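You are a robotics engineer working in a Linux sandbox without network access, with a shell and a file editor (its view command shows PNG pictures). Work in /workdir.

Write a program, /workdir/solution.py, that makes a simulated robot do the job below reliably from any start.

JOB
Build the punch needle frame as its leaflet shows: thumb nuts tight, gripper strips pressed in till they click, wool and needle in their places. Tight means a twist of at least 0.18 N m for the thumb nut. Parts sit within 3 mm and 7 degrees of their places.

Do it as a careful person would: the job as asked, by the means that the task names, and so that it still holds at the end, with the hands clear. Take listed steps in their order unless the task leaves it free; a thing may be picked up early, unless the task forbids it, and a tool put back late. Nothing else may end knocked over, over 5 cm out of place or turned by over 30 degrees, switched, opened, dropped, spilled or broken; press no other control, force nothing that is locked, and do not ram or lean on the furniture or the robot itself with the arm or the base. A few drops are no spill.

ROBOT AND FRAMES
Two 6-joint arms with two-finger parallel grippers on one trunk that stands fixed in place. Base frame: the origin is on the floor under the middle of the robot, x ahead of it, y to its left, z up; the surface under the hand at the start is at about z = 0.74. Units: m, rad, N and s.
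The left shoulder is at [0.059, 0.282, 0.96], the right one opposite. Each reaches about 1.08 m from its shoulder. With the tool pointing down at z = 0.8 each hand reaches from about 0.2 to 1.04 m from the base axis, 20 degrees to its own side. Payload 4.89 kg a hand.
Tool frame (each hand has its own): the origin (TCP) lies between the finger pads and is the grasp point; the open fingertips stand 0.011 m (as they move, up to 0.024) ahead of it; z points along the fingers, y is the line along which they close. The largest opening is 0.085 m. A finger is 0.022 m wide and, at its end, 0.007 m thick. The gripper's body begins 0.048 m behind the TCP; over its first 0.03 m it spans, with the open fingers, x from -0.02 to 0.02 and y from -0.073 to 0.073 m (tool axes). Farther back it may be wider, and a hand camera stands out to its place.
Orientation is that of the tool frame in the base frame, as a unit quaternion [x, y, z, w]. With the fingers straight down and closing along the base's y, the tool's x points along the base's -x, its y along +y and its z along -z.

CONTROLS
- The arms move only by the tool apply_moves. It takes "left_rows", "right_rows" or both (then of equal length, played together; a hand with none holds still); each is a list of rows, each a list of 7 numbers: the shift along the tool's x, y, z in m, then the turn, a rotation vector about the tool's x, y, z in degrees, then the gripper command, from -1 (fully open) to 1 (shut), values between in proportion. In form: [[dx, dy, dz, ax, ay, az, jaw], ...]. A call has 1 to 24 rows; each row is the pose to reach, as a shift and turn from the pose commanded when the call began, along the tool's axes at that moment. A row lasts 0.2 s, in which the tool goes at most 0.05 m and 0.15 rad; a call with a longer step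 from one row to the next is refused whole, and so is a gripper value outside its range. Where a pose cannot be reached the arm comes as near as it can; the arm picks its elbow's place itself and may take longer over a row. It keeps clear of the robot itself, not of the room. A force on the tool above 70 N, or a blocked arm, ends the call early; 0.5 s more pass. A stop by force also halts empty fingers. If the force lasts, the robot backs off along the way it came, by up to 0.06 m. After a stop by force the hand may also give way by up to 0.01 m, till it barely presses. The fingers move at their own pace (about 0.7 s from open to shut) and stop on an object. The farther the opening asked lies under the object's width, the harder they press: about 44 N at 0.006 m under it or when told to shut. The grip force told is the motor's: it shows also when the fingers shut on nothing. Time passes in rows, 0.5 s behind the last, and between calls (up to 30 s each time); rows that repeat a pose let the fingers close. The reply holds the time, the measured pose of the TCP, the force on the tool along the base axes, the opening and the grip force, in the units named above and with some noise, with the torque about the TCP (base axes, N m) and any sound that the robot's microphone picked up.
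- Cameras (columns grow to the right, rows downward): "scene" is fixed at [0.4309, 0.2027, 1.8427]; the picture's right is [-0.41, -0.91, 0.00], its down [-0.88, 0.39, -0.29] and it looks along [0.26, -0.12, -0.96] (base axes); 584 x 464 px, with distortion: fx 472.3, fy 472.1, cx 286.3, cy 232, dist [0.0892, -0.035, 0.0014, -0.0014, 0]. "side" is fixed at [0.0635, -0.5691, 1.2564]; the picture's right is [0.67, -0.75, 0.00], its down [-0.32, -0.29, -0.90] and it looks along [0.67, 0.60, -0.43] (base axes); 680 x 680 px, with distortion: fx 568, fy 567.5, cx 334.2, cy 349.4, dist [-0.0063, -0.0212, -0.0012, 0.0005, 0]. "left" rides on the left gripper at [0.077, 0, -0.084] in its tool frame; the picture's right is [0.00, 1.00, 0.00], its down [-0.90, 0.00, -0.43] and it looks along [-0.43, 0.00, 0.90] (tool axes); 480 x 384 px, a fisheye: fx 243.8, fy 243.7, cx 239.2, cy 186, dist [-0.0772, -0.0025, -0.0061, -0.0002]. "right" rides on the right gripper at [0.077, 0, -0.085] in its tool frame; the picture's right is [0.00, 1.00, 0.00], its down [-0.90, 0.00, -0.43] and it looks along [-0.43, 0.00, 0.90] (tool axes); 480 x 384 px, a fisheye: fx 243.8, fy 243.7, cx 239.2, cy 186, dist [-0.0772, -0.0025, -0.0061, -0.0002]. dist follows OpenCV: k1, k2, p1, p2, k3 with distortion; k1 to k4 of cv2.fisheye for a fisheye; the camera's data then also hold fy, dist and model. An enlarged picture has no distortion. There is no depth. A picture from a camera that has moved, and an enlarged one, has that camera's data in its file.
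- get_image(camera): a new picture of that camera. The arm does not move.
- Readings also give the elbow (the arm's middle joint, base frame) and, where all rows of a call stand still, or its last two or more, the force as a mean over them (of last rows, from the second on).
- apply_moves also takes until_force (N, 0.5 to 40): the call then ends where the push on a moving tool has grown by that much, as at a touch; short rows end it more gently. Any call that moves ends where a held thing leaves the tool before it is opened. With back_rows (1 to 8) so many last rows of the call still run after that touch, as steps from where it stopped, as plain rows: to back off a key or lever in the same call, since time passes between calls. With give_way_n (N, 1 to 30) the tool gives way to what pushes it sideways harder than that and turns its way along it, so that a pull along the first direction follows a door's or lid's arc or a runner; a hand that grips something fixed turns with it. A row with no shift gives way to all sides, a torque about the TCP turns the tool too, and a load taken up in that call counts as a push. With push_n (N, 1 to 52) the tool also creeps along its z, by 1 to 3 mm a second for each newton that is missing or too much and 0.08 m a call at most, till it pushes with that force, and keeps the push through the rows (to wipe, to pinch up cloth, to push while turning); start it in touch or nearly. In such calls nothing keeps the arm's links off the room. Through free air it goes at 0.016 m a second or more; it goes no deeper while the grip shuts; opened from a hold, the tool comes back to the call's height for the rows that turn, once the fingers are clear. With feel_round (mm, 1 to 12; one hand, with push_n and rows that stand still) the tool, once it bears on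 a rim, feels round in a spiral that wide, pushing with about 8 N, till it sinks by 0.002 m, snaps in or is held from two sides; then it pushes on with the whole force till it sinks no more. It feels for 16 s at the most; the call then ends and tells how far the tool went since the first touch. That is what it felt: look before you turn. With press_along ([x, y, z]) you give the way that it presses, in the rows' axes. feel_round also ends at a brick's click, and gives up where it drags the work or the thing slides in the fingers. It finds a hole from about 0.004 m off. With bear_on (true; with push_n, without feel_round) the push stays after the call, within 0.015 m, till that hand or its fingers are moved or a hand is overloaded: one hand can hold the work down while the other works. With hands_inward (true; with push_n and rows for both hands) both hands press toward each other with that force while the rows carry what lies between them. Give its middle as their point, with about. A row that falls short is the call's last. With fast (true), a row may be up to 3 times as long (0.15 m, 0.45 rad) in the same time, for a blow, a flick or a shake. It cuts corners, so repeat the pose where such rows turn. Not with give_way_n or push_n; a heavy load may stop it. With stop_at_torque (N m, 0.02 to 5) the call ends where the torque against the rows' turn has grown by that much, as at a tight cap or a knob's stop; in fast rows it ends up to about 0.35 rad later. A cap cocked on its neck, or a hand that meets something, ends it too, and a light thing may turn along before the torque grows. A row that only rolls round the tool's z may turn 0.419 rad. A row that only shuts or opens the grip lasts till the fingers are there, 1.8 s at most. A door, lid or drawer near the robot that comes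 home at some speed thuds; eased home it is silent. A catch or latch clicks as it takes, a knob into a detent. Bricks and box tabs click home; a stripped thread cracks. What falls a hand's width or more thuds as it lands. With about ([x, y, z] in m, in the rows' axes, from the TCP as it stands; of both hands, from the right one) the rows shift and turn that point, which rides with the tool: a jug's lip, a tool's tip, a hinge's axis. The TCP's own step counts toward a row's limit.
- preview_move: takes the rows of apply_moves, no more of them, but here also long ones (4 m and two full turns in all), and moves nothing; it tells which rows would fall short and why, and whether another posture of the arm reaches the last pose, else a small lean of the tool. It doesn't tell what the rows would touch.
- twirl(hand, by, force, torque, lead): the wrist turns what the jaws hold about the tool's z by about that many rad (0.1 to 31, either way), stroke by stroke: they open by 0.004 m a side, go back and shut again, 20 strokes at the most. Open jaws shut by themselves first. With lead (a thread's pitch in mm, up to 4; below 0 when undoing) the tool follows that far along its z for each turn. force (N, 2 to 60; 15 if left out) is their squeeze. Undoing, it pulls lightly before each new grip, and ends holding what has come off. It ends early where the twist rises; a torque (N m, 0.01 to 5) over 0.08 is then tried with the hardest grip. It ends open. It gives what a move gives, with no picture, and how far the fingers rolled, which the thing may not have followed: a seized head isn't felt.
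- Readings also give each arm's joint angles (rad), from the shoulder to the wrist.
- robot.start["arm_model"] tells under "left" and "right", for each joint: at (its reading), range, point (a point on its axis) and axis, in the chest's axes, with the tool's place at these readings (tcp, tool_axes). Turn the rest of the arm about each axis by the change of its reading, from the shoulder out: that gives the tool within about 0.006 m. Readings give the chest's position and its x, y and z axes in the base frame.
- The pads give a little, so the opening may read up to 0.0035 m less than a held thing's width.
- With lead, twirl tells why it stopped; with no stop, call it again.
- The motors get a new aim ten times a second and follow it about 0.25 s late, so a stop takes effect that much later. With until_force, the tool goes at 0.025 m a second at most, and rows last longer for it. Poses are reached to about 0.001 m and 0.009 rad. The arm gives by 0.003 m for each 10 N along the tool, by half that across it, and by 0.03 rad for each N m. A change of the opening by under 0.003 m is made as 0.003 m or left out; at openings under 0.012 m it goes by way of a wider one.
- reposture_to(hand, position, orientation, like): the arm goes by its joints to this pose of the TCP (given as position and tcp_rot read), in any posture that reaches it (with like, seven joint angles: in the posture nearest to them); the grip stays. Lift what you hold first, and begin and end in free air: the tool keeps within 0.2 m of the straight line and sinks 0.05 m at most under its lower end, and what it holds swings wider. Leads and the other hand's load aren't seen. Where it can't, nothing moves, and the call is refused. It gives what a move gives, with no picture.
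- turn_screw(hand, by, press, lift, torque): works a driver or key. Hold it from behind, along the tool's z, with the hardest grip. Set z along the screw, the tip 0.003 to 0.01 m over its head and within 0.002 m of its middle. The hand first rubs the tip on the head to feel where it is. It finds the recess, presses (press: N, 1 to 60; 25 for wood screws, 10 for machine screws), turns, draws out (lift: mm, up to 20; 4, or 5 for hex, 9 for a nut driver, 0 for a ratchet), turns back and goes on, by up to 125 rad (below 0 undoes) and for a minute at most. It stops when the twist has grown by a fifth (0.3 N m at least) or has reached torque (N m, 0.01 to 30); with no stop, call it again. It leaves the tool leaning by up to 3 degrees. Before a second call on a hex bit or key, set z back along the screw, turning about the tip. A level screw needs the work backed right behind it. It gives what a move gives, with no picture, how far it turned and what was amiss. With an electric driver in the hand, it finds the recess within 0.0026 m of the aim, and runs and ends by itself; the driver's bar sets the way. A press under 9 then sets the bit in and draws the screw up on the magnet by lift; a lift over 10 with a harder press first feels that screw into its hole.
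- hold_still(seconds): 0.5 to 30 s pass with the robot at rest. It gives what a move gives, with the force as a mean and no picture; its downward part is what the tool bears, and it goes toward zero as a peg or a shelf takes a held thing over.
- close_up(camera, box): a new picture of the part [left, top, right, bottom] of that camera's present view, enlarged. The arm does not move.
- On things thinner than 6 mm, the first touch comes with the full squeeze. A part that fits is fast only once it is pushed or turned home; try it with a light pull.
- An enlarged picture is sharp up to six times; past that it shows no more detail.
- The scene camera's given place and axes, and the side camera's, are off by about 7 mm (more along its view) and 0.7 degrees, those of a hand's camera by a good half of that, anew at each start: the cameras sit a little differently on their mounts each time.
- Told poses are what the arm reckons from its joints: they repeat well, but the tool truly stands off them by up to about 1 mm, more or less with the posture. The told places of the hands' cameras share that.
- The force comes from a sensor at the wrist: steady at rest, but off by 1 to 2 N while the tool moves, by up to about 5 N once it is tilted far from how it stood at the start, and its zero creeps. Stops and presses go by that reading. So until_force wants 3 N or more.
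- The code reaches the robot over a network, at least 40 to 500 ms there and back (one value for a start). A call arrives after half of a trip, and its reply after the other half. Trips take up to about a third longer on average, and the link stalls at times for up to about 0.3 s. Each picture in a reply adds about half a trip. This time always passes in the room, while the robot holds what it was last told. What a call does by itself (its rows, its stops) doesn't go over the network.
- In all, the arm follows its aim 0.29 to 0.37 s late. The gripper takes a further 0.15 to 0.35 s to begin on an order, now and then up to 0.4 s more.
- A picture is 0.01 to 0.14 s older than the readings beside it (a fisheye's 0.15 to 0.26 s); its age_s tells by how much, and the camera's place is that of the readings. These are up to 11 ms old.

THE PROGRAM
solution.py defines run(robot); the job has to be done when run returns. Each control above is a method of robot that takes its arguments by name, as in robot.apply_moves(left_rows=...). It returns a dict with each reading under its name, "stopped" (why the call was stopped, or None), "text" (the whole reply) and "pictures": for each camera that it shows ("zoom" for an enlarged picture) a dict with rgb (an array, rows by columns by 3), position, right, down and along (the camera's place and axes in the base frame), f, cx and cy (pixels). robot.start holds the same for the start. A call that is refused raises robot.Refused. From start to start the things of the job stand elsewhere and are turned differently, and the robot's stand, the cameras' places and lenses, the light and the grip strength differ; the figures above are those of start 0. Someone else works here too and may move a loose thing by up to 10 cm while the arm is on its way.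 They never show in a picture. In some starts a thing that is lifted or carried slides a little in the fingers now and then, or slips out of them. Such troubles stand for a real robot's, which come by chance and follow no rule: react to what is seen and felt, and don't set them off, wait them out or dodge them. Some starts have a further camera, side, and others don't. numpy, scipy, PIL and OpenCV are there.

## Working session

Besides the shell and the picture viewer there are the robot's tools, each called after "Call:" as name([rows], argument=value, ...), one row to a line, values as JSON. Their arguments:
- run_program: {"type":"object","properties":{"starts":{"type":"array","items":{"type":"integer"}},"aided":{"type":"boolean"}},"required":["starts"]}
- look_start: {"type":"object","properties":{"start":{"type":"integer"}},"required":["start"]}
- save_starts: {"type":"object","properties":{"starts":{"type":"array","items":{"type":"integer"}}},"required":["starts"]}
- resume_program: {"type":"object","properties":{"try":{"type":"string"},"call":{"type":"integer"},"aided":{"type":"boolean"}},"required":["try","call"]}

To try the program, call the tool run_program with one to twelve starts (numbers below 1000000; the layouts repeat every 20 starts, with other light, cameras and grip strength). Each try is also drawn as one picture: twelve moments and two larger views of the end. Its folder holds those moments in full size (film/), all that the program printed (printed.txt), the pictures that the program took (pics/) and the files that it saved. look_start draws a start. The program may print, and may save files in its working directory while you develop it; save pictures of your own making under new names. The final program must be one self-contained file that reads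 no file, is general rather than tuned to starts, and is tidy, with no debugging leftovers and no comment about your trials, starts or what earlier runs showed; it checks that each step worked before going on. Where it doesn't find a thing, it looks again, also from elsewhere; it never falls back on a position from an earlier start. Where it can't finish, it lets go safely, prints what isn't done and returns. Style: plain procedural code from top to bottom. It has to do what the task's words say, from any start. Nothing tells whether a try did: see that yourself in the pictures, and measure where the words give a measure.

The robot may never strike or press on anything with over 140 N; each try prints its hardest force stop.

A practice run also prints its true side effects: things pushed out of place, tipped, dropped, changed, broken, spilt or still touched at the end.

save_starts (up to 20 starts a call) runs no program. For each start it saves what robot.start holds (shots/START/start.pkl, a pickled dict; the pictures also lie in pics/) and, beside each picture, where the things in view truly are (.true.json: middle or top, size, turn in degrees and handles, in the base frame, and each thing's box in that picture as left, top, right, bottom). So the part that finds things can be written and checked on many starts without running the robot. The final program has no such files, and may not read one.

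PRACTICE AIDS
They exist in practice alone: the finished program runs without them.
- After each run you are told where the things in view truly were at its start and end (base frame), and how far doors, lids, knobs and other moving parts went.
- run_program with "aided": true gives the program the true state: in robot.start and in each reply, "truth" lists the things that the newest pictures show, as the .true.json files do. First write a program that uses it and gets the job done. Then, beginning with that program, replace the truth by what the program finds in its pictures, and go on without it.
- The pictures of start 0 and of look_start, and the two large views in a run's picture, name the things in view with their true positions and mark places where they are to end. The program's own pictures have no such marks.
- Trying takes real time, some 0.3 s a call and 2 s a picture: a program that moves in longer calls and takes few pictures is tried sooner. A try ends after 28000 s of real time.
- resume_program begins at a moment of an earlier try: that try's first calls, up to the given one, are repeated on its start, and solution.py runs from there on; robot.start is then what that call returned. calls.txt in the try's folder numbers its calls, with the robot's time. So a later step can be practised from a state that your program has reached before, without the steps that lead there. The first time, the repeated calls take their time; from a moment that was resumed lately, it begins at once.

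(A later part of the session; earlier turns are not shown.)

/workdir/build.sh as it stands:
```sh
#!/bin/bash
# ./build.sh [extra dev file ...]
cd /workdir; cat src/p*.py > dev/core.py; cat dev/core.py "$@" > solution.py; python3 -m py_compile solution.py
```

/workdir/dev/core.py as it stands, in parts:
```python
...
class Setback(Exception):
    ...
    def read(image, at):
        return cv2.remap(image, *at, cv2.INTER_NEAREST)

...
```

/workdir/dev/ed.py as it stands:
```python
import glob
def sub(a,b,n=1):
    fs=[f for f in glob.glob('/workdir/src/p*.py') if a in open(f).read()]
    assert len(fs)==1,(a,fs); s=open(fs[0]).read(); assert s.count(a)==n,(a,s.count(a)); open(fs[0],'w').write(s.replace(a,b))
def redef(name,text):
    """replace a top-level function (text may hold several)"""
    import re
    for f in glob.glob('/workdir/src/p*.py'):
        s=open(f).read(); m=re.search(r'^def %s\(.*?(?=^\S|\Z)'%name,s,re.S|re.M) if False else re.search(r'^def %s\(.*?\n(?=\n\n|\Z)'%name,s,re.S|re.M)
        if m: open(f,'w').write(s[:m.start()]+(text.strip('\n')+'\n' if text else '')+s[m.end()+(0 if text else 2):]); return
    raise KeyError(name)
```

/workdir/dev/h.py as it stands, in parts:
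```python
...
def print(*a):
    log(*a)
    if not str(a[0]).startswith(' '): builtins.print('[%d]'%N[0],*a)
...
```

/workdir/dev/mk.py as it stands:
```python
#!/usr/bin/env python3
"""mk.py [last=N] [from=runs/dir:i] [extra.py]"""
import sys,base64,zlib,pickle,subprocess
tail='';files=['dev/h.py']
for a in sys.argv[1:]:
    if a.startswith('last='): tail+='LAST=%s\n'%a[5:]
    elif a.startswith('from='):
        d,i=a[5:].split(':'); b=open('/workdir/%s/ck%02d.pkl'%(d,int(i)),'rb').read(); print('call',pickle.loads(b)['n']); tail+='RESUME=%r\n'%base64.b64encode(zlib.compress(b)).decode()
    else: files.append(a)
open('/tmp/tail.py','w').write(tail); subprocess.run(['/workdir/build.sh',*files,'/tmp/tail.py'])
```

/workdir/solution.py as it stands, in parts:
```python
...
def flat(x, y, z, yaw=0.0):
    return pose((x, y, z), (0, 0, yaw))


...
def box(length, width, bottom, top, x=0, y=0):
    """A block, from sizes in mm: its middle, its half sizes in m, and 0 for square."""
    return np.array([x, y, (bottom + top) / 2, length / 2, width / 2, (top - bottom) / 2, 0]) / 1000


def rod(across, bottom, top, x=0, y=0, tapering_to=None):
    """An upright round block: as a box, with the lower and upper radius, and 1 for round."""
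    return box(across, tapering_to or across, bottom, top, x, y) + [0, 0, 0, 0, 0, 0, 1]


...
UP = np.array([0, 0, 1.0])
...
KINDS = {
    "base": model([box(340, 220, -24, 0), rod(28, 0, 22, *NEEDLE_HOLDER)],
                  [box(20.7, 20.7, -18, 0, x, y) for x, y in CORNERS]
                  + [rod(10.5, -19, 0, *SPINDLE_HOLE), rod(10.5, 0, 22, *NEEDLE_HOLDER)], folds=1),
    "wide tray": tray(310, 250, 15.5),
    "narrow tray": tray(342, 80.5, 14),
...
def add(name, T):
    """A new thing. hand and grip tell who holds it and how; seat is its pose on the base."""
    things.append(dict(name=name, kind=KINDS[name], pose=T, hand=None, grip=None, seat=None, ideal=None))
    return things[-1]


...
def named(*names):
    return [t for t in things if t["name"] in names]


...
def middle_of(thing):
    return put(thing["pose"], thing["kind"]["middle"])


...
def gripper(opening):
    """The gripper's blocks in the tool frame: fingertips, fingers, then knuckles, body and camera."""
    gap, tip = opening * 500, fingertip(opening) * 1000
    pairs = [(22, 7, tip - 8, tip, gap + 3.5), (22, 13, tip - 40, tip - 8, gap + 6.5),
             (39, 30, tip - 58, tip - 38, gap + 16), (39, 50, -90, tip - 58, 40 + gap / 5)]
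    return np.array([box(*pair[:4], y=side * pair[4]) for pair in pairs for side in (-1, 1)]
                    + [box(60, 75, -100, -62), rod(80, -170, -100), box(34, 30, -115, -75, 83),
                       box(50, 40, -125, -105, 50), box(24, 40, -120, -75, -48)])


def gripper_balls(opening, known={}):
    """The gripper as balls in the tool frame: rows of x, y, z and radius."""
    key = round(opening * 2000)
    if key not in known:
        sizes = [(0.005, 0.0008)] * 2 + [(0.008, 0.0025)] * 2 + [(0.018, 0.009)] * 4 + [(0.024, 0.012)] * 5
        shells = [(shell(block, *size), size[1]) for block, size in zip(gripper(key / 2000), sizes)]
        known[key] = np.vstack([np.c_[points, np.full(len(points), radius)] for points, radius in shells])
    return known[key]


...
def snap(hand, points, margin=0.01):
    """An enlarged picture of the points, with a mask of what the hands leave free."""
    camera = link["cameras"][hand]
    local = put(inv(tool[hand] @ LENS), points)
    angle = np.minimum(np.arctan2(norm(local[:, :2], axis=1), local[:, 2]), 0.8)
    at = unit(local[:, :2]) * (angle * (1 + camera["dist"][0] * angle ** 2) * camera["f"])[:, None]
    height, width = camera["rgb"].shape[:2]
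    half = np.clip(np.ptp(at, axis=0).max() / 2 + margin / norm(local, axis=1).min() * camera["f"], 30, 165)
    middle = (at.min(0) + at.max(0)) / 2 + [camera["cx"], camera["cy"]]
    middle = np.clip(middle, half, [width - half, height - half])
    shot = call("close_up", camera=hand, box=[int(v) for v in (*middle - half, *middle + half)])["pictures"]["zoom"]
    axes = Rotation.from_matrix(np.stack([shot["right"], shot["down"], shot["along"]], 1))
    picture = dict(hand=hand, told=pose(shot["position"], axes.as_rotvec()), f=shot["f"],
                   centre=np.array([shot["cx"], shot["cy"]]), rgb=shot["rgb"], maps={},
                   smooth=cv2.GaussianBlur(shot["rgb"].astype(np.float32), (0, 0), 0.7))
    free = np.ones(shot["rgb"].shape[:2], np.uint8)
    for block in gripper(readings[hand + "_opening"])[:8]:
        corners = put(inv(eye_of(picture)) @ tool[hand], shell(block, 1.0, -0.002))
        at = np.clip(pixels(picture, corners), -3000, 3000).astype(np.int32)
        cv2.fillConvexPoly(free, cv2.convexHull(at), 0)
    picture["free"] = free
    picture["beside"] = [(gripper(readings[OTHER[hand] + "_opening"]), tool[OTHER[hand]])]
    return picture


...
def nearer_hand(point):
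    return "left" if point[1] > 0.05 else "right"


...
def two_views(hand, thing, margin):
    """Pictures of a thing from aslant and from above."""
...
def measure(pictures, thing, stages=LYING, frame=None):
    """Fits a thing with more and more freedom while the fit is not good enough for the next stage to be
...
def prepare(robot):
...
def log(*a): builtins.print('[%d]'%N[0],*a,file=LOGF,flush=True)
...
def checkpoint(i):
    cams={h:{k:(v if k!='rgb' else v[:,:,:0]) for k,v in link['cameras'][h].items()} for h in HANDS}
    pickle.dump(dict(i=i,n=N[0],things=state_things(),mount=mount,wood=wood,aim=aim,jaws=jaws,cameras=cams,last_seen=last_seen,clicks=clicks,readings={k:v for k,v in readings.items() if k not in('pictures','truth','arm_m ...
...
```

```bash
cd /workdir; grep -h survey runs/019*/log.txt | cut -c1-420; python3 - <<'E'
import json,glob
print(open(glob.glob('/workdir/shots/3/pics/*scene*.true.json')[0]).read()[:700])
E
cat dev/util.py | head -60
```

```text
[30] survey [('base', 0.81), ('wide tray', 0.92), ('narrow tray', 0.91), ('wide tray', 1.0), ('wool', 0.87), ('nut', 0.97), ('nut', 0.96), ('nut', 0.82), ('nut', 0.69), ('long strip', 0.92), ('long strip', 0.92), ('short strip', 0.79), ('long rail', 0.96), ('long rail', 0.83), ('short rail', 0.99), ('short rail', 0.94)]
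[30] survey [('base', 0.98), ('wide tray', 0.76), ('narrow tray', 0.81), ('wide tray', 0.92), ('wool', 0.84), ('nut', 1.0), ('nut', 0.97), ('nut', 0.91), ('nut', 0.87), ('long strip', 0.97), ('long strip', 0.96), ('short strip', 0.9), ('short strip', 0.57), ('long rail', 0.99), ('long rail', 0.84), ('short rail', 0.98), ('short rail', 0.92)]
[30] survey [('base', 0.99), ('wide tray', 0.9), ('narrow tray', 0.62), ('wide tray', 1.0), ('wool', 0.72), ('nut', 1.0), ('nut', 1.0), ('nut', 1.0), ('nut', 0.97), ('long strip', 0.93), ('long strip', 0.8), ('short strip', 0.99), ('long rail', 0.97), ('long rail', 0.97), ('short rail', 0.97), ('short rail', 0.95)]
[30] survey [('base', 0.99), ('wide tray', 0.92), ('narrow tray', 0.98), ('wide tray', 1.0), ('wool', 0.84), ('nut', 0.97), ('nut', 0.96), ('nut', 0.85), ('nut', 0.85), ('long strip', 0.95), ('long strip', 0.92), ('short strip', 0.95), ('long rail', 0.98), ('long rail', 0.97), ('short rail', 0.95), ('short rail', 0.91)]
{"time_s": 0.0, "things": [{"name": "frame base", "centre": [0.664, 0.203, 0.763], "size": [0.34, 0.22, 0.046], "yaw": -90.0, "tilt": 0, "foot_top_z": [0.74, 0.786], "box": [250, 213, 380, 299]}, {"name": "frame leg", "centre": [0.495, -0.211, 0.813], "size": [0.026, 0.026, 0.126], "yaw": -87.0, "tilt": 0, "foot_top_z": [0.75, 0.876]}, {"name": "frame leg", "centre": [0.567, -0.208, 0.813], "size": [0.026, 0.026, 0.126], "yaw": -87.0, "tilt": 0, "foot_top_z": [0.75, 0.876], "box": [145, 208, 164, 221]}, {"name": "frame leg", "centre": [0.638, -0.205, 0.813], "size": [0.026, 0.026, 0.126], "yaw": -87.0, "tilt": 0, "foot_top_z": [0.75, 0.876], "box": [145, 237, 164, 248]}, {"name": "frame leg"
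import pickle,json,glob,time,sys
sys.path.insert(0,'/workdir/dev')
from core import *
import core
np.set_printoptions(precision=3,suppress=True,linewidth=190)
def load(d):
    D=pickle.load(open(d+'/geo.pkl','rb')); mount.update(D['mount']); wood.update(D['wood']); things.clear()
    for p in D['LOG']: p.update(maps={},smooth=cv2.GaussianBlur(p['rgb'].astype(np.float32),(0,0),.7))
    return D
def truth(k):
    out={}
    for f in glob.glob(f'/workdir/shots/{k%20}/pics/*.true.json'):
        d=json.load(open(f))
        for t in (d if isinstance(d,list) else d['things']): out[(t['name'],tuple(t['centre']))]=t
    N={'frame base':'base','frame leg':'leg','wool spindle':'spindle','rug wool cake':'wool','rug needle':'needle','thumb nut':'nut'}
    R=[]
    for t in out.values():
        n=N.get(t['name'],t['name']); R.append((n,flat(*t['centre'][:2],0.764 if n=='base' else t['foot_top_z'][0],np.radians(t['yaw']))))
    return R
def draw(p,ts,sc=1):
    im=cv2.resize(p['rgb'],None,fx=sc,fy=sc,interpolation=cv2.INTER_CUBIC).copy(); im[cv2.resize(p['free'],None,fx=sc,fy=sc,interpolation=0)==0]//=2
    for t in ts:
        S=inv(eye_of(p))@t['pose']; e=outline(t['kind'],inv(S)[:3,3])[:,:3]
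        if things: e=e[unhidden(p,screens(p,t),S,e)]
        for u,v in (pixels(p,put(S,e))+.5)*sc-.5:
            if abs(u)+abs(v)<1e4: cv2.circle(im,(int(u*16),int(v*16)),7,(0,255,0),-1,cv2.LINE_AA,4)
    return im
def sheet(ims,cols,name='/workdir/pics/a.png'):
    ims=list(ims)
    while len(ims)%cols: ims.append(ims[0]*0)
    cv2.imwrite(name,np.vstack([np.hstack(ims[i:i+cols]) for i in range(0,len(ims),cols)])[:,:,::-1])
```

```bash
cd /workdir; python3 - <<'E'
import sys; sys.path.insert(0,'/workdir/dev')
from ed import *
sub('''                    + [box(60, 75, -100, -62), rod(80, -170, -100), box(34, 30, -115, -75, 83),
                       box(50, 40, -125, -105, 50), box(24, 40, -120, -75, -48)])''','''                    + [box(40, 50, -70, -48), box(60, 75, -100, -62), rod(80, -170, -100),
                       box(34, 30, -115, -75, 83), box(50, 40, -125, -105, 50), box(24, 40, -120, -75, -48)])''')
sub('[(0.018, 0.009)] * 4 + [(0.024, 0.012)] * 5','[(0.018, 0.009)] * 4 + [(0.008, 0.004)] + [(0.024, 0.012)] * 5')
sub('fingertips, fingers, then knuckles, body and camera','fingertips, fingers, knuckles, then palm, body and camera')
sub('"_opening"])[:8]:','"_opening"])[:9]:')
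E
cat > dev/collect.py <<'E'
def run(robot):
    NM={'frame base':'base','frame leg':'leg','wool spindle':'spindle','rug wool cake':'wool','rug needle':'needle','thumb nut':'nut'}
    tr=robot.start['truth']; tr=tr if isinstance(tr,list) else tr['things']
    TR=[(NM.get(t['name'],t['name']),flat(*t['centre'][:2],t['foot_top_z'][0],np.radians(t['yaw']))) for t in tr]
    try:
        prepare(robot); checkpoint(0)
        log('survey',[(t['name'],round(float(t.get('score',0)),2)) for t in things if 'score' in t])
        builtins.print({n:len(named(n)) for n in KINDS if len(named(n))!={'wide tray':2,'leg':4,'nut':4,'long rail':2,'short rail':2,'long strip':2,'short strip':2}.get(n,1)})
        for name in ('spindle','needle','leg','long strip','short strip','wool','nut','long rail','short rail'):
            c=[T for n,T in TR if n==name]; k=named(name)
            if k: t=k[0]
            elif c: t=add(name,c[0])
            else: continue
            try: measure(two_views(nearer_hand(middle_of(t)),t,.03),t)
            except Setback: pass
    except Setback as e: print('GAVE UP',e)
    finally: pickle.dump(PICS,open('pics.pkl','wb'))
E
python3 dev/mk.py dev/collect.py; tail -3 solution.py
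```

```text
            except Setback: pass
    except Setback as e: print('GAVE UP',e)
    finally: pickle.dump(PICS,open('pics.pkl','wb'))
```

Call:
run_program(starts=[44,45,46,47,48,49,50,51,52,53,54,55], aided=true)

```text
start 44: the program ran to its end; ended at 132 s after 68 calls; force stops 0; side effects: none; picture: runs/020_start44/film.png
truly, at the start (base frame, m): frame base middle [0.698, 0.014, 0.763], turned -91.0 degrees; frame leg middle [0.528, -0.396, 0.813], turned -90.0 degrees; frame leg middle [0.6, -0.396, 0.813], turned -90.0 degrees; frame leg middle [0.672, -0.395, 0.813], turned -90.0 degrees; frame leg middle [0.744, -0.395, 0.813], turned -90.0 degrees; long rail middle [0.648, 0.433, 0.756], turned 5.0 degrees; long rail middle [0.653, 0.375, 0.756], turned 5.0 degrees; short rail middle [0.658, 0.318, 0.756], turned 5.0 degrees; short rail middle [0.663, 0.26, 0.756], turned 5.0 degrees; wool spindle middle [0.735, -0.295, 0.791], turned -90.0 degrees; rug wool cake middle [0.511, -0.098, 0.767], turned -91.0 degrees; rug needle middle [0.735, -0.34, 0.809], turned -90.0 degrees; thumb nut middle [0.457, 0.107, 0.748], turned 43.0 degrees; thumb nut middle [0.515, 0.099, 0.754], turned -91.0 degrees; thumb nut middle [0.513, 0.041, 0.754], turned -91.0 degrees; thumb nut middle [0.512, -0.017, 0.754], turned -91.0 degrees
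truly, at the end (base frame, m): frame base middle [0.698, 0.014, 0.763], turned -91.0 degrees; frame leg middle [0.528, -0.396, 0.813], turned -90.0 degrees; frame leg middle [0.6, -0.396, 0.813], turned -90.0 degrees; frame leg middle [0.672, -0.395, 0.813], turned -90.0 degrees; frame leg middle [0.744, -0.395, 0.813], turned -90.0 degrees; long rail middle [0.648, 0.433, 0.756], turned 5.0 degrees; long rail middle [0.653, 0.375, 0.756], turned 5.0 degrees; short rail middle [0.658, 0.318, 0.756], turned 5.0 degrees; short rail middle [0.663, 0.26, 0.756], turned 5.0 degrees; wool spindle middle [0.735, -0.295, 0.791], turned -90.0 degrees; rug wool cake middle [0.511, -0.098, 0.767], turned -91.0 degrees; rug needle middle [0.735, -0.34, 0.809], turned -90.0 degrees; thumb nut middle [0.457, 0.107, 0.748], turned 43.0 degrees; thumb nut middle [0.515, 0.099, 0.754], turned -91.0 degrees; thumb nut middle [0.513, 0.041, 0.754], turned -91.0 degrees; thumb nut middle [0.512, -0.017, 0.754], turned -91.0 degrees
{}

start 45: the program ran to its end; ended at 132 s after 68 calls; force stops 0; side effects: none; picture: runs/020_start45/film.png
truly, at the start (base frame, m): frame base middle [0.631, 0.108, 0.763], turned -90.0 degrees; frame leg middle [0.47, -0.325, 0.813], turned -83.0 degrees; frame leg middle [0.541, -0.316, 0.813], turned -83.0 degrees; frame leg middle [0.613, -0.307, 0.813], turned -83.0 degrees; frame leg middle [0.684, -0.299, 0.813], turned -83.0 degrees; long rail middle [0.572, 0.541, 0.756], turned 7.0 degrees; long rail middle [0.579, 0.483, 0.756], turned 7.0 degrees; short rail middle [0.585, 0.426, 0.756], turned 7.0 degrees; short rail middle [0.592, 0.368, 0.756], turned 7.0 degrees; wool spindle middle [0.664, -0.2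, 0.791], turned -83.0 degrees; rug wool cake middle [0.46, -0.01, 0.767], turned -90.0 degrees; rug needle middle [0.669, -0.245, 0.809], turned -83.0 degrees; thumb nut middle [0.46, 0.245, 0.754], turned -90.0 degrees; thumb nut middle [0.476, 0.119, 0.754], turned -135.0 degrees; thumb nut middle [0.402, 0.06, 0.748], turned -170.0 degrees; thumb nut middle [0.466, 0.182, 0.754], turned -162.0 degrees
truly, at the end (base frame, m): frame base middle [0.631, 0.108, 0.763], turned -90.0 degrees; frame leg middle [0.47, -0.325, 0.813], turned -83.0 degrees; frame leg middle [0.541, -0.316, 0.813], turned -83.0 degrees; frame leg middle [0.613, -0.307, 0.813], turned -83.0 degrees; frame leg middle [0.684, -0.299, 0.813], turned -83.0 degrees; long rail middle [0.572, 0.541, 0.756], turned 7.0 degrees; long rail middle [0.579, 0.483, 0.756], turned 7.0 degrees; short rail middle [0.585, 0.426, 0.756], turned 7.0 degrees; short rail middle [0.592, 0.368, 0.756], turned 7.0 degrees; wool spindle middle [0.664, -0.2, 0.791], turned -83.0 degrees; rug wool cake middle [0.46, -0.01, 0.767], turned -90.0 degrees; rug needle middle [0.669, -0.245, 0.809], turned -83.0 degrees; thumb nut middle [0.46, 0.245, 0.754], turned -90.0 degrees; thumb nut middle [0.476, 0.119, 0.754], turned -135.0 degrees; thumb nut middle [0.402, 0.06, 0.748], turned -170.0 degrees; thumb nut middle [0.466, 0.182, 0.754], turned -162.0 degrees
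{}

start 46: the program ran to its end; ended at 137 s after 64 calls; force stops 0; side effects: none; picture: runs/020_start46/film.png
truly, at the start (base frame, m): frame base middle [0.769, 0.161, 0.763], turned -89.0 degrees; frame leg middle [0.559, -0.255, 0.813], turned -86.0 degrees; frame leg middle [0.631, -0.25, 0.813], turned -86.0 degrees; frame leg middle [0.703, -0.246, 0.813], turned -86.0 degrees; frame leg middle [0.775, -0.241, 0.813], turned -86.0 degrees; long rail middle [0.66, 0.607, 0.756], turned 5.0 degrees; long rail middle [0.664, 0.549, 0.756], turned 5.0 degrees; short rail middle [0.669, 0.492, 0.756], turned 5.0 degrees; short rail middle [0.674, 0.434, 0.756], turned 5.0 degrees; wool spindle middle [0.761, -0.142, 0.791], turned -86.0 degrees; rug wool cake middle [0.577, 0.047, 0.767], turned -82.0 degrees; rug needle middle [0.763, -0.187, 0.809], turned -86.0 degrees; thumb nut middle [0.564, 0.289, 0.754], turned 91.0 degrees; thumb nut middle [0.551, 0.243, 0.754], turned -82.0 degrees; thumb nut middle [0.578, 0.2, 0.754], turned 47.0 degrees; thumb nut middle [0.549, 0.107, 0.754], turned 33.0 degrees
truly, at the end (base frame, m): frame base middle [0.769, 0.161, 0.763], turned -89.0 degrees; frame leg middle [0.559, -0.255, 0.813], turned -86.0 degrees; frame leg middle [0.631, -0.25, 0.813], turned -86.0 degrees; frame leg middle [0.703, -0.246, 0.813], turned -86.0 degrees; frame leg middle [0.775, -0.241, 0.813], turned -86.0 degrees; long rail middle [0.66, 0.607, 0.756], turned 5.0 degrees; long rail middle [0.664, 0.549, 0.756], turned 5.0 degrees; short rail middle [0.669, 0.492, 0.756], turned 5.0 degrees; short rail middle [0.674, 0.434, 0.756], turned 5.0 degrees; wool spindle middle [0.761, -0.142, 0.791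], turned -86.0 degrees; rug wool cake middle [0.577, 0.047, 0.767], turned -82.0 degrees; rug needle middle [0.763, -0.187, 0.809], turned -86.0 degrees; thumb nut middle [0.564, 0.289, 0.754], turned 91.0 degrees; thumb nut middle [0.551, 0.243, 0.754], turned -82.0 degrees; thumb nut middle [0.578, 0.2, 0.754], turned 47.0 degrees; thumb nut middle [0.549, 0.107, 0.754], turned 33.0 degrees
{'short strip': 0}

start 47: the program ran to its end; ended at 134 s after 68 calls; force stops 0; side effects: none; picture: runs/020_start47/film.png
truly, at the start (base frame, m): frame base middle [0.629, 0.114, 0.763], turned -91.0 degrees; frame leg middle [0.501, -0.291, 0.813], turned -91.0 degrees; frame leg middle [0.573, -0.292, 0.813], turned -91.0 degrees; frame leg middle [0.645, -0.293, 0.813], turned -91.0 degrees; frame leg middle [0.717, -0.294, 0.813], turned -91.0 degrees; long rail middle [0.592, 0.565, 0.756], turned 5.0 degrees; long rail middle [0.597, 0.507, 0.756], turned 5.0 degrees; short rail middle [0.602, 0.449, 0.756], turned 5.0 degrees; short rail middle [0.608, 0.392, 0.756], turned 5.0 degrees; wool spindle middle [0.71, -0.193, 0.791], turned -91.0 degrees; rug wool cake middle [0.46, -0.01, 0.767], turned -90.0 degrees; rug needle middle [0.71, -0.238, 0.809], turned -91.0 degrees; thumb nut middle [0.473, 0.235, 0.754], turned 166.0 degrees; thumb nut middle [0.47, 0.179, 0.754], turned 17.0 degrees; thumb nut middle [0.46, 0.129, 0.754], turned -90.0 degrees; thumb nut middle [0.461, 0.054, 0.754], turned -145.0 degrees
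truly, at the end (base frame, m): frame base middle [0.629, 0.114, 0.763], turned -91.0 degrees; frame leg middle [0.501, -0.291, 0.813], turned -91.0 degrees; frame leg middle [0.573, -0.292, 0.813], turned -91.0 degrees; frame leg middle [0.645, -0.293, 0.813], turned -91.0 degrees; frame leg middle [0.717, -0.294, 0.813], turned -91.0 degrees; long rail middle [0.592, 0.565, 0.756], turned 5.0 degrees; long rail middle [0.597, 0.507, 0.756], turned 5.0 degrees; short rail middle [0.602, 0.449, 0.756], turned 5.0 degrees; short rail middle [0.608, 0.392, 0.756], turned 5.0 degrees; wool spindle middle [0.71, -0.193, 0.791], turned -91.0 degrees; rug wool cake middle [0.46, -0.01, 0.767], turned -90.0 degrees; rug needle middle [0.71, -0.238, 0.809], turned -91.0 degrees; thumb nut middle [0.473, 0.235, 0.754], turned 166.0 degrees; thumb nut middle [0.47, 0.179, 0.754], turned 17.0 degrees; thumb nut middle [0.46, 0.129, 0.754], turned -90.0 degrees; thumb nut middle [0.461, 0.054, 0.754], turned -145.0 degrees
{'short strip': 1}

start 48: the program ran to its end; ended at 152 s after 68 calls; force stops 0; side effects: none; picture: runs/020_start48/film.png
truly, at the start (base frame, m): frame base middle [0.79, 0.011, 0.763], turned -87.0 degrees; frame leg middle [0.661, -0.412, 0.813], turned -87.0 degrees; frame leg middle [0.733, -0.408, 0.813], turned -87.0 degrees; frame leg middle [0.805, -0.405, 0.813], turned -87.0 degrees; frame leg middle [0.876, -0.402, 0.813], turned -87.0 degrees; long rail middle [0.711, 0.461, 0.756], turned 23.0 degrees; long rail middle [0.734, 0.408, 0.756], turned 23.0 degrees; short rail middle [0.756, 0.354, 0.756], turned 23.0 degrees; short rail middle [0.779, 0.301, 0.756], turned 23.0 degrees; wool spindle middle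 [0.864, -0.302, 0.791], turned -87.0 degrees; rug wool cake middle [0.602, -0.127, 0.767], turned -175.0 degrees; rug needle middle [0.866, -0.347, 0.809], turned -87.0 degrees; thumb nut middle [0.593, 0.04, 0.754], turned 75.0 degrees; thumb nut middle [0.61, 0.087, 0.754], turned -90.0 degrees; thumb nut middle [0.554, 0.106, 0.748], turned -20.0 degrees; thumb nut middle [0.61, -0.029, 0.754], turned -90.0 degrees
truly, at the end (base frame, m): frame base middle [0.79, 0.011, 0.763], turned -87.0 degrees; frame leg middle [0.661, -0.412, 0.813], turned -87.0 degrees; frame leg middle [0.733, -0.408, 0.813], turned -87.0 degrees; frame leg middle [0.805, -0.405, 0.813], turned -87.0 degrees; frame leg middle [0.876, -0.402, 0.813], turned -87.0 degrees; long rail middle [0.711, 0.461, 0.756], turned 23.0 degrees; long rail middle [0.734, 0.408, 0.756], turned 23.0 degrees; short rail middle [0.756, 0.354, 0.756], turned 23.0 degrees; short rail middle [0.779, 0.301, 0.756], turned 23.0 degrees; wool spindle middle [0.864, -0.302, 0.791], turned -87.0 degrees; rug wool cake middle [0.602, -0.127, 0.767], turned -175.0 degrees; rug needle middle [0.866, -0.347, 0.809], turned -87.0 degrees; thumb nut middle [0.593, 0.04, 0.754], turned 75.0 degrees; thumb nut middle [0.61, 0.087, 0.754], turned -90.0 degrees; thumb nut middle [0.554, 0.106, 0.748], turned -20.0 degrees; thumb nut middle [0.61, -0.029, 0.754], turned -90.0 degrees
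{}

start 49: the program ran to its end; ended at 155 s after 68 calls; force stops 0; side effects: none; picture: runs/020_start49/film.png
truly, at the start (base frame, m): frame base middle [0.782, 0.21, 0.763], turned -90.0 degrees; frame leg middle [0.651, -0.223, 0.813], turned -82.0 degrees; frame leg middle [0.722, -0.213, 0.813], turned -82.0 degrees; frame leg middle [0.793, -0.203, 0.813], turned -82.0 degrees; frame leg middle [0.865, -0.193, 0.813], turned -82.0 degrees; long rail middle [0.743, 0.62, 0.756], turned -4.0 degrees; long rail middle [0.74, 0.562, 0.756], turned -4.0 degrees; short rail middle [0.736, 0.504, 0.756], turned -4.0 degrees; short rail middle [0.732, 0.447, 0.756], turned -4.0 degrees; wool spindle middle [0.843, -0.095, 0.791], turned -82.0 degrees; rug wool cake middle [0.616, 0.079, 0.767], turned -36.0 degrees; rug needle middle [0.849, -0.14, 0.809], turned -82.0 degrees; thumb nut middle [0.611, 0.334, 0.754], turned -3.0 degrees; thumb nut middle [0.6, 0.244, 0.754], turned -149.0 degrees; thumb nut middle [0.553, 0.312, 0.748], turned 71.0 degrees; thumb nut middle [0.615, 0.154, 0.754], turned 24.0 degrees
truly, at the end (base frame, m): frame base middle [0.782, 0.21, 0.763], turned -90.0 degrees; frame leg middle [0.651, -0.223, 0.813], turned -82.0 degrees; frame leg middle [0.722, -0.213, 0.813], turned -82.0 degrees; frame leg middle [0.793, -0.203, 0.813], turned -82.0 degrees; frame leg middle [0.865, -0.193, 0.813], turned -82.0 degrees; long rail middle [0.743, 0.62, 0.756], turned -4.0 degrees; long rail middle [0.74, 0.562, 0.756], turned -4.0 degrees; short rail middle [0.736, 0.504, 0.756], turned -4.0 degrees; short rail middle [0.732, 0.447, 0.756], turned -4.0 degrees; wool spindle middle [0.843, -0.095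, 0.791], turned -82.0 degrees; rug wool cake middle [0.616, 0.079, 0.767], turned -36.0 degrees; rug needle middle [0.849, -0.14, 0.809], turned -82.0 degrees; thumb nut middle [0.611, 0.334, 0.754], turned -3.0 degrees; thumb nut middle [0.6, 0.244, 0.754], turned -149.0 degrees; thumb nut middle [0.553, 0.312, 0.748], turned 71.0 degrees; thumb nut middle [0.615, 0.154, 0.754], turned 24.0 degrees
{}

start 50: the program ran to its end; ended at 132 s after 68 calls; force stops 0; side effects: none; picture: runs/020_start50/film.png
truly, at the start (base frame, m): frame base middle [0.795, 0.103, 0.763], turned -89.0 degrees; frame leg middle [0.624, -0.295, 0.813], turned -90.0 degrees; frame leg middle [0.696, -0.295, 0.813], turned -90.0 degrees; frame leg middle [0.768, -0.295, 0.813], turned -90.0 degrees; frame leg middle [0.84, -0.295, 0.813], turned -90.0 degrees; long rail middle [0.76, 0.522, 0.756], turned 1.0 degrees; long rail middle [0.761, 0.464, 0.756], turned 1.0 degrees; short rail middle [0.761, 0.406, 0.756], turned 1.0 degrees; short rail middle [0.762, 0.348, 0.756], turned 1.0 degrees; wool spindle middle [0.832, -0.195, 0.791], turned -90.0 degrees; rug wool cake middle [0.6, 0.002, 0.767], turned -93.0 degrees; rug needle middle [0.832, -0.24, 0.809], turned -90.0 degrees; thumb nut middle [0.612, 0.257, 0.754], turned -93.0 degrees; thumb nut middle [0.609, 0.199, 0.754], turned -93.0 degrees; thumb nut middle [0.606, 0.141, 0.754], turned -93.0 degrees; thumb nut middle [0.603, 0.083, 0.754], turned -93.0 degrees
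truly, at the end (base frame, m): frame base middle [0.795, 0.103, 0.763], turned -89.0 degrees; frame leg middle [0.624, -0.295, 0.813], turned -90.0 degrees; frame leg middle [0.696, -0.295, 0.813], turned -90.0 degrees; frame leg middle [0.768, -0.295, 0.813], turned -90.0 degrees; frame leg middle [0.84, -0.295, 0.813], turned -90.0 degrees; long rail middle [0.76, 0.522, 0.756], turned 1.0 degrees; long rail middle [0.761, 0.464, 0.756], turned 1.0 degrees; short rail middle [0.761, 0.406, 0.756], turned 1.0 degrees; short rail middle [0.762, 0.348, 0.756], turned 1.0 degrees; wool spindle middle [0.832, -0.195, 0.791], turned -90.0 degrees; rug wool cake middle [0.6, 0.002, 0.767], turned -93.0 degrees; rug needle middle [0.832, -0.24, 0.809], turned -90.0 degrees; thumb nut middle [0.612, 0.257, 0.754], turned -93.0 degrees; thumb nut middle [0.609, 0.199, 0.754], turned -93.0 degrees; thumb nut middle [0.606, 0.141, 0.754], turned -93.0 degrees; thumb nut middle [0.603, 0.083, 0.754], turned -93.0 degrees
{}

start 51: the program ran to its end; ended at 137 s after 68 calls; force stops 0; side effects: none; picture: runs/020_start51/film.png
truly, at the start (base frame, m): frame base middle [0.689, 0.204, 0.763], turned -89.0 degrees; frame leg middle [0.512, -0.218, 0.813], turned -86.0 degrees; frame leg middle [0.584, -0.213, 0.813], turned -86.0 degrees; frame leg middle [0.656, -0.208, 0.813], turned -86.0 degrees; frame leg middle [0.728, -0.203, 0.813], turned -86.0 degrees; long rail middle [0.631, 0.665, 0.756], turned 14.0 degrees; long rail middle [0.645, 0.609, 0.756], turned 14.0 degrees; short rail middle [0.66, 0.553, 0.756], turned 14.0 degrees; short rail middle [0.674, 0.497, 0.756], turned 14.0 degrees; wool spindle middle [0.713, -0.104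, 0.791], turned -86.0 degrees; rug wool cake middle [0.51, 0.09, 0.767], turned -90.0 degrees; rug needle middle [0.716, -0.149, 0.809], turned -86.0 degrees; thumb nut middle [0.51, 0.345, 0.754], turned -90.0 degrees; thumb nut middle [0.453, 0.321, 0.748], turned -106.0 degrees; thumb nut middle [0.51, 0.229, 0.754], turned -90.0 degrees; thumb nut middle [0.51, 0.171, 0.754], turned -90.0 degrees
truly, at the end (base frame, m): frame base middle [0.689, 0.204, 0.763], turned -89.0 degrees; frame leg middle [0.512, -0.218, 0.813], turned -86.0 degrees; frame leg middle [0.584, -0.213, 0.813], turned -86.0 degrees; frame leg middle [0.656, -0.208, 0.813], turned -86.0 degrees; frame leg middle [0.728, -0.203, 0.813], turned -86.0 degrees; long rail middle [0.631, 0.665, 0.756], turned 14.0 degrees; long rail middle [0.645, 0.609, 0.756], turned 14.0 degrees; short rail middle [0.66, 0.553, 0.756], turned 14.0 degrees; short rail middle [0.674, 0.497, 0.756], turned 14.0 degrees; wool spindle middle [0.713, -0.104, 0.791], turned -86.0 degrees; rug wool cake middle [0.51, 0.09, 0.767], turned -90.0 degrees; rug needle middle [0.716, -0.149, 0.809], turned -86.0 degrees; thumb nut middle [0.51, 0.345, 0.754], turned -90.0 degrees; thumb nut middle [0.453, 0.321, 0.748], turned -106.0 degrees; thumb nut middle [0.51, 0.229, 0.754], turned -90.0 degrees; thumb nut middle [0.51, 0.171, 0.754], turned -90.0 degrees
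{}

start 52: the program ran to its end; ended at 145 s after 69 calls; force stops 0; side effects: none; picture: runs/020_start52/film.png
truly, at the start (base frame, m): frame base middle [0.801, 0.206, 0.763], turned -88.0 degrees; frame leg middle [0.607, -0.198, 0.813], turned -91.0 degrees; frame leg middle [0.679, -0.199, 0.813], turned -91.0 degrees; frame leg middle [0.751, -0.2, 0.813], turned -91.0 degrees; frame leg middle [0.823, -0.201, 0.813], turned -91.0 degrees; long rail middle [0.725, 0.618, 0.756], turned 2.0 degrees; long rail middle [0.728, 0.56, 0.756], turned 2.0 degrees; short rail middle [0.73, 0.502, 0.756], turned 2.0 degrees; short rail middle [0.733, 0.445, 0.756], turned 2.0 degrees; wool spindle middle [0.817, -0.101, 0.791], turned -91.0 degrees; rug wool cake middle [0.61, 0.09, 0.767], turned -90.0 degrees; rug needle middle [0.816, -0.146, 0.809], turned -91.0 degrees; thumb nut middle [0.61, 0.345, 0.754], turned -90.0 degrees; thumb nut middle [0.624, 0.302, 0.754], turned -8.0 degrees; thumb nut middle [0.593, 0.186, 0.754], turned -156.0 degrees; thumb nut middle [0.553, 0.326, 0.748], turned -129.0 degrees
truly, at the end (base frame, m): frame base middle [0.801, 0.206, 0.763], turned -88.0 degrees; frame leg middle [0.607, -0.198, 0.813], turned -91.0 degrees; frame leg middle [0.679, -0.199, 0.813], turned -91.0 degrees; frame leg middle [0.751, -0.2, 0.813], turned -91.0 degrees; frame leg middle [0.823, -0.201, 0.813], turned -91.0 degrees; long rail middle [0.725, 0.618, 0.756], turned 2.0 degrees; long rail middle [0.728, 0.56, 0.756], turned 2.0 degrees; short rail middle [0.73, 0.502, 0.756], turned 2.0 degrees; short rail middle [0.733, 0.445, 0.756], turned 2.0 degrees; wool spindle middle [0.817, -0.101, 0.791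], turned -91.0 degrees; rug wool cake middle [0.61, 0.09, 0.767], turned -90.0 degrees; rug needle middle [0.816, -0.146, 0.809], turned -91.0 degrees; thumb nut middle [0.61, 0.345, 0.754], turned -90.0 degrees; thumb nut middle [0.624, 0.302, 0.754], turned -8.0 degrees; thumb nut middle [0.593, 0.186, 0.754], turned -156.0 degrees; thumb nut middle [0.553, 0.326, 0.748], turned -129.0 degrees
{'short strip': 1}

start 53: the program ran to its end; ended at 142 s after 68 calls; force stops 0; side effects: none; picture: runs/020_start53/film.png
truly, at the start (base frame, m): frame base middle [0.787, 0.218, 0.763], turned -91.0 degrees; frame leg middle [0.657, -0.194, 0.813], turned -91.0 degrees; frame leg middle [0.729, -0.195, 0.813], turned -91.0 degrees; frame leg middle [0.801, -0.195, 0.813], turned -91.0 degrees; frame leg middle [0.873, -0.196, 0.813], turned -91.0 degrees; long rail middle [0.718, 0.645, 0.756], turned -2.0 degrees; long rail middle [0.716, 0.587, 0.756], turned -2.0 degrees; short rail middle [0.713, 0.529, 0.756], turned -2.0 degrees; short rail middle [0.711, 0.471, 0.756], turned -2.0 degrees; wool spindle middle [0.866, -0.096, 0.791], turned -91.0 degrees; rug wool cake middle [0.6, 0.068, 0.767], turned -70.0 degrees; rug needle middle [0.866, -0.141, 0.809], turned -91.0 degrees; thumb nut middle [0.613, 0.349, 0.754], turned 103.0 degrees; thumb nut middle [0.609, 0.28, 0.754], turned -90.0 degrees; thumb nut middle [0.609, 0.222, 0.754], turned -90.0 degrees; thumb nut middle [0.608, 0.164, 0.754], turned -90.0 degrees
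truly, at the end (base frame, m): frame base middle [0.787, 0.218, 0.763], turned -91.0 degrees; frame leg middle [0.657, -0.194, 0.813], turned -91.0 degrees; frame leg middle [0.729, -0.195, 0.813], turned -91.0 degrees; frame leg middle [0.801, -0.195, 0.813], turned -91.0 degrees; frame leg middle [0.873, -0.196, 0.813], turned -91.0 degrees; long rail middle [0.718, 0.645, 0.756], turned -2.0 degrees; long rail middle [0.716, 0.587, 0.756], turned -2.0 degrees; short rail middle [0.713, 0.529, 0.756], turned -2.0 degrees; short rail middle [0.711, 0.471, 0.756], turned -2.0 degrees; wool spindle middle [0.866, -0.096, 0.791], turned -91.0 degrees; rug wool cake middle [0.6, 0.068, 0.767], turned -70.0 degrees; rug needle middle [0.866, -0.141, 0.809], turned -91.0 degrees; thumb nut middle [0.613, 0.349, 0.754], turned 103.0 degrees; thumb nut middle [0.609, 0.28, 0.754], turned -90.0 degrees; thumb nut middle [0.609, 0.222, 0.754], turned -90.0 degrees; thumb nut middle [0.608, 0.164, 0.754], turned -90.0 degrees
{}

start 54: the program ran to its end; ended at 157 s after 69 calls; force stops 0; side effects: none; picture: runs/020_start54/film.png
truly, at the start (base frame, m): frame base middle [0.856, 0.161, 0.763], turned -91.0 degrees; frame leg middle [0.674, -0.284, 0.813], turned -80.0 degrees; frame leg middle [0.745, -0.272, 0.813], turned -80.0 degrees; frame leg middle [0.816, -0.259, 0.813], turned -80.0 degrees; frame leg middle [0.886, -0.247, 0.813], turned -80.0 degrees; long rail middle [0.746, 0.59, 0.756], turned 1.0 degrees; long rail middle [0.747, 0.532, 0.756], turned 1.0 degrees; short rail middle [0.748, 0.474, 0.756], turned 1.0 degrees; short rail middle [0.749, 0.416, 0.756], turned 1.0 degrees; wool spindle middle [0.862, -0.15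, 0.791], turned -80.0 degrees; rug wool cake middle [0.665, 0.038, 0.767], turned -92.0 degrees; rug needle middle [0.869, -0.194, 0.809], turned -80.0 degrees; thumb nut middle [0.618, 0.295, 0.748], turned 72.0 degrees; thumb nut middle [0.673, 0.235, 0.754], turned -92.0 degrees; thumb nut middle [0.671, 0.177, 0.754], turned -92.0 degrees; thumb nut middle [0.669, 0.119, 0.754], turned -92.0 degrees
truly, at the end (base frame, m): frame base middle [0.856, 0.161, 0.763], turned -91.0 degrees; frame leg middle [0.674, -0.284, 0.813], turned -80.0 degrees; frame leg middle [0.745, -0.272, 0.813], turned -80.0 degrees; frame leg middle [0.816, -0.259, 0.813], turned -80.0 degrees; frame leg middle [0.886, -0.247, 0.813], turned -80.0 degrees; long rail middle [0.746, 0.59, 0.756], turned 1.0 degrees; long rail middle [0.747, 0.532, 0.756], turned 1.0 degrees; short rail middle [0.748, 0.474, 0.756], turned 1.0 degrees; short rail middle [0.749, 0.416, 0.756], turned 1.0 degrees; wool spindle middle [0.862, -0.15, 0.791], turned -80.0 degrees; rug wool cake middle [0.665, 0.038, 0.767], turned -92.0 degrees; rug needle middle [0.869, -0.194, 0.809], turned -80.0 degrees; thumb nut middle [0.618, 0.295, 0.748], turned 72.0 degrees; thumb nut middle [0.673, 0.235, 0.754], turned -92.0 degrees; thumb nut middle [0.671, 0.177, 0.754], turned -92.0 degrees; thumb nut middle [0.669, 0.119, 0.754], turned -92.0 degrees
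{}

start 55: the program ran to its end; ended at 145 s after 68 calls; force stops 0; side effects: none; picture: runs/020_start55/film.png
truly, at the start (base frame, m): frame base middle [0.644, 0.106, 0.763], turned -90.0 degrees; frame leg middle [0.47, -0.303, 0.813], turned -90.0 degrees; frame leg middle [0.542, -0.302, 0.813], turned -90.0 degrees; frame leg middle [0.614, -0.302, 0.813], turned -90.0 degrees; frame leg middle [0.686, -0.302, 0.813], turned -90.0 degrees; long rail middle [0.592, 0.545, 0.756], turned 5.0 degrees; long rail middle [0.597, 0.487, 0.756], turned 5.0 degrees; short rail middle [0.602, 0.429, 0.756], turned 5.0 degrees; short rail middle [0.607, 0.371, 0.756], turned 5.0 degrees; wool spindle middle [0.678, -0.202, 0.791], turned -90.0 degrees; rug wool cake middle [0.433, -0.009, 0.767], turned -92.0 degrees; rug needle middle [0.678, -0.247, 0.809], turned -90.0 degrees; thumb nut middle [0.44, 0.246, 0.754], turned -92.0 degrees; thumb nut middle [0.439, 0.188, 0.754], turned -92.0 degrees; thumb nut middle [0.437, 0.13, 0.754], turned -92.0 degrees; thumb nut middle [0.437, 0.05, 0.754], turned -23.0 degrees
truly, at the end (base frame, m): frame base middle [0.644, 0.106, 0.763], turned -90.0 degrees; frame leg middle [0.47, -0.303, 0.813], turned -90.0 degrees; frame leg middle [0.542, -0.302, 0.813], turned -90.0 degrees; frame leg middle [0.614, -0.302, 0.813], turned -90.0 degrees; frame leg middle [0.686, -0.302, 0.813], turned -90.0 degrees; long rail middle [0.592, 0.545, 0.756], turned 5.0 degrees; long rail middle [0.597, 0.487, 0.756], turned 5.0 degrees; short rail middle [0.602, 0.429, 0.756], turned 5.0 degrees; short rail middle [0.607, 0.371, 0.756], turned 5.0 degrees; wool spindle middle [0.678, -0.202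, 0.791], turned -90.0 degrees; rug wool cake middle [0.433, -0.009, 0.767], turned -92.0 degrees; rug needle middle [0.678, -0.247, 0.809], turned -90.0 degrees; thumb nut middle [0.44, 0.246, 0.754], turned -92.0 degrees; thumb nut middle [0.439, 0.188, 0.754], turned -92.0 degrees; thumb nut middle [0.437, 0.13, 0.754], turned -92.0 degrees; thumb nut middle [0.437, 0.05, 0.754], turned -23.0 degrees
{'short strip': 1}
```

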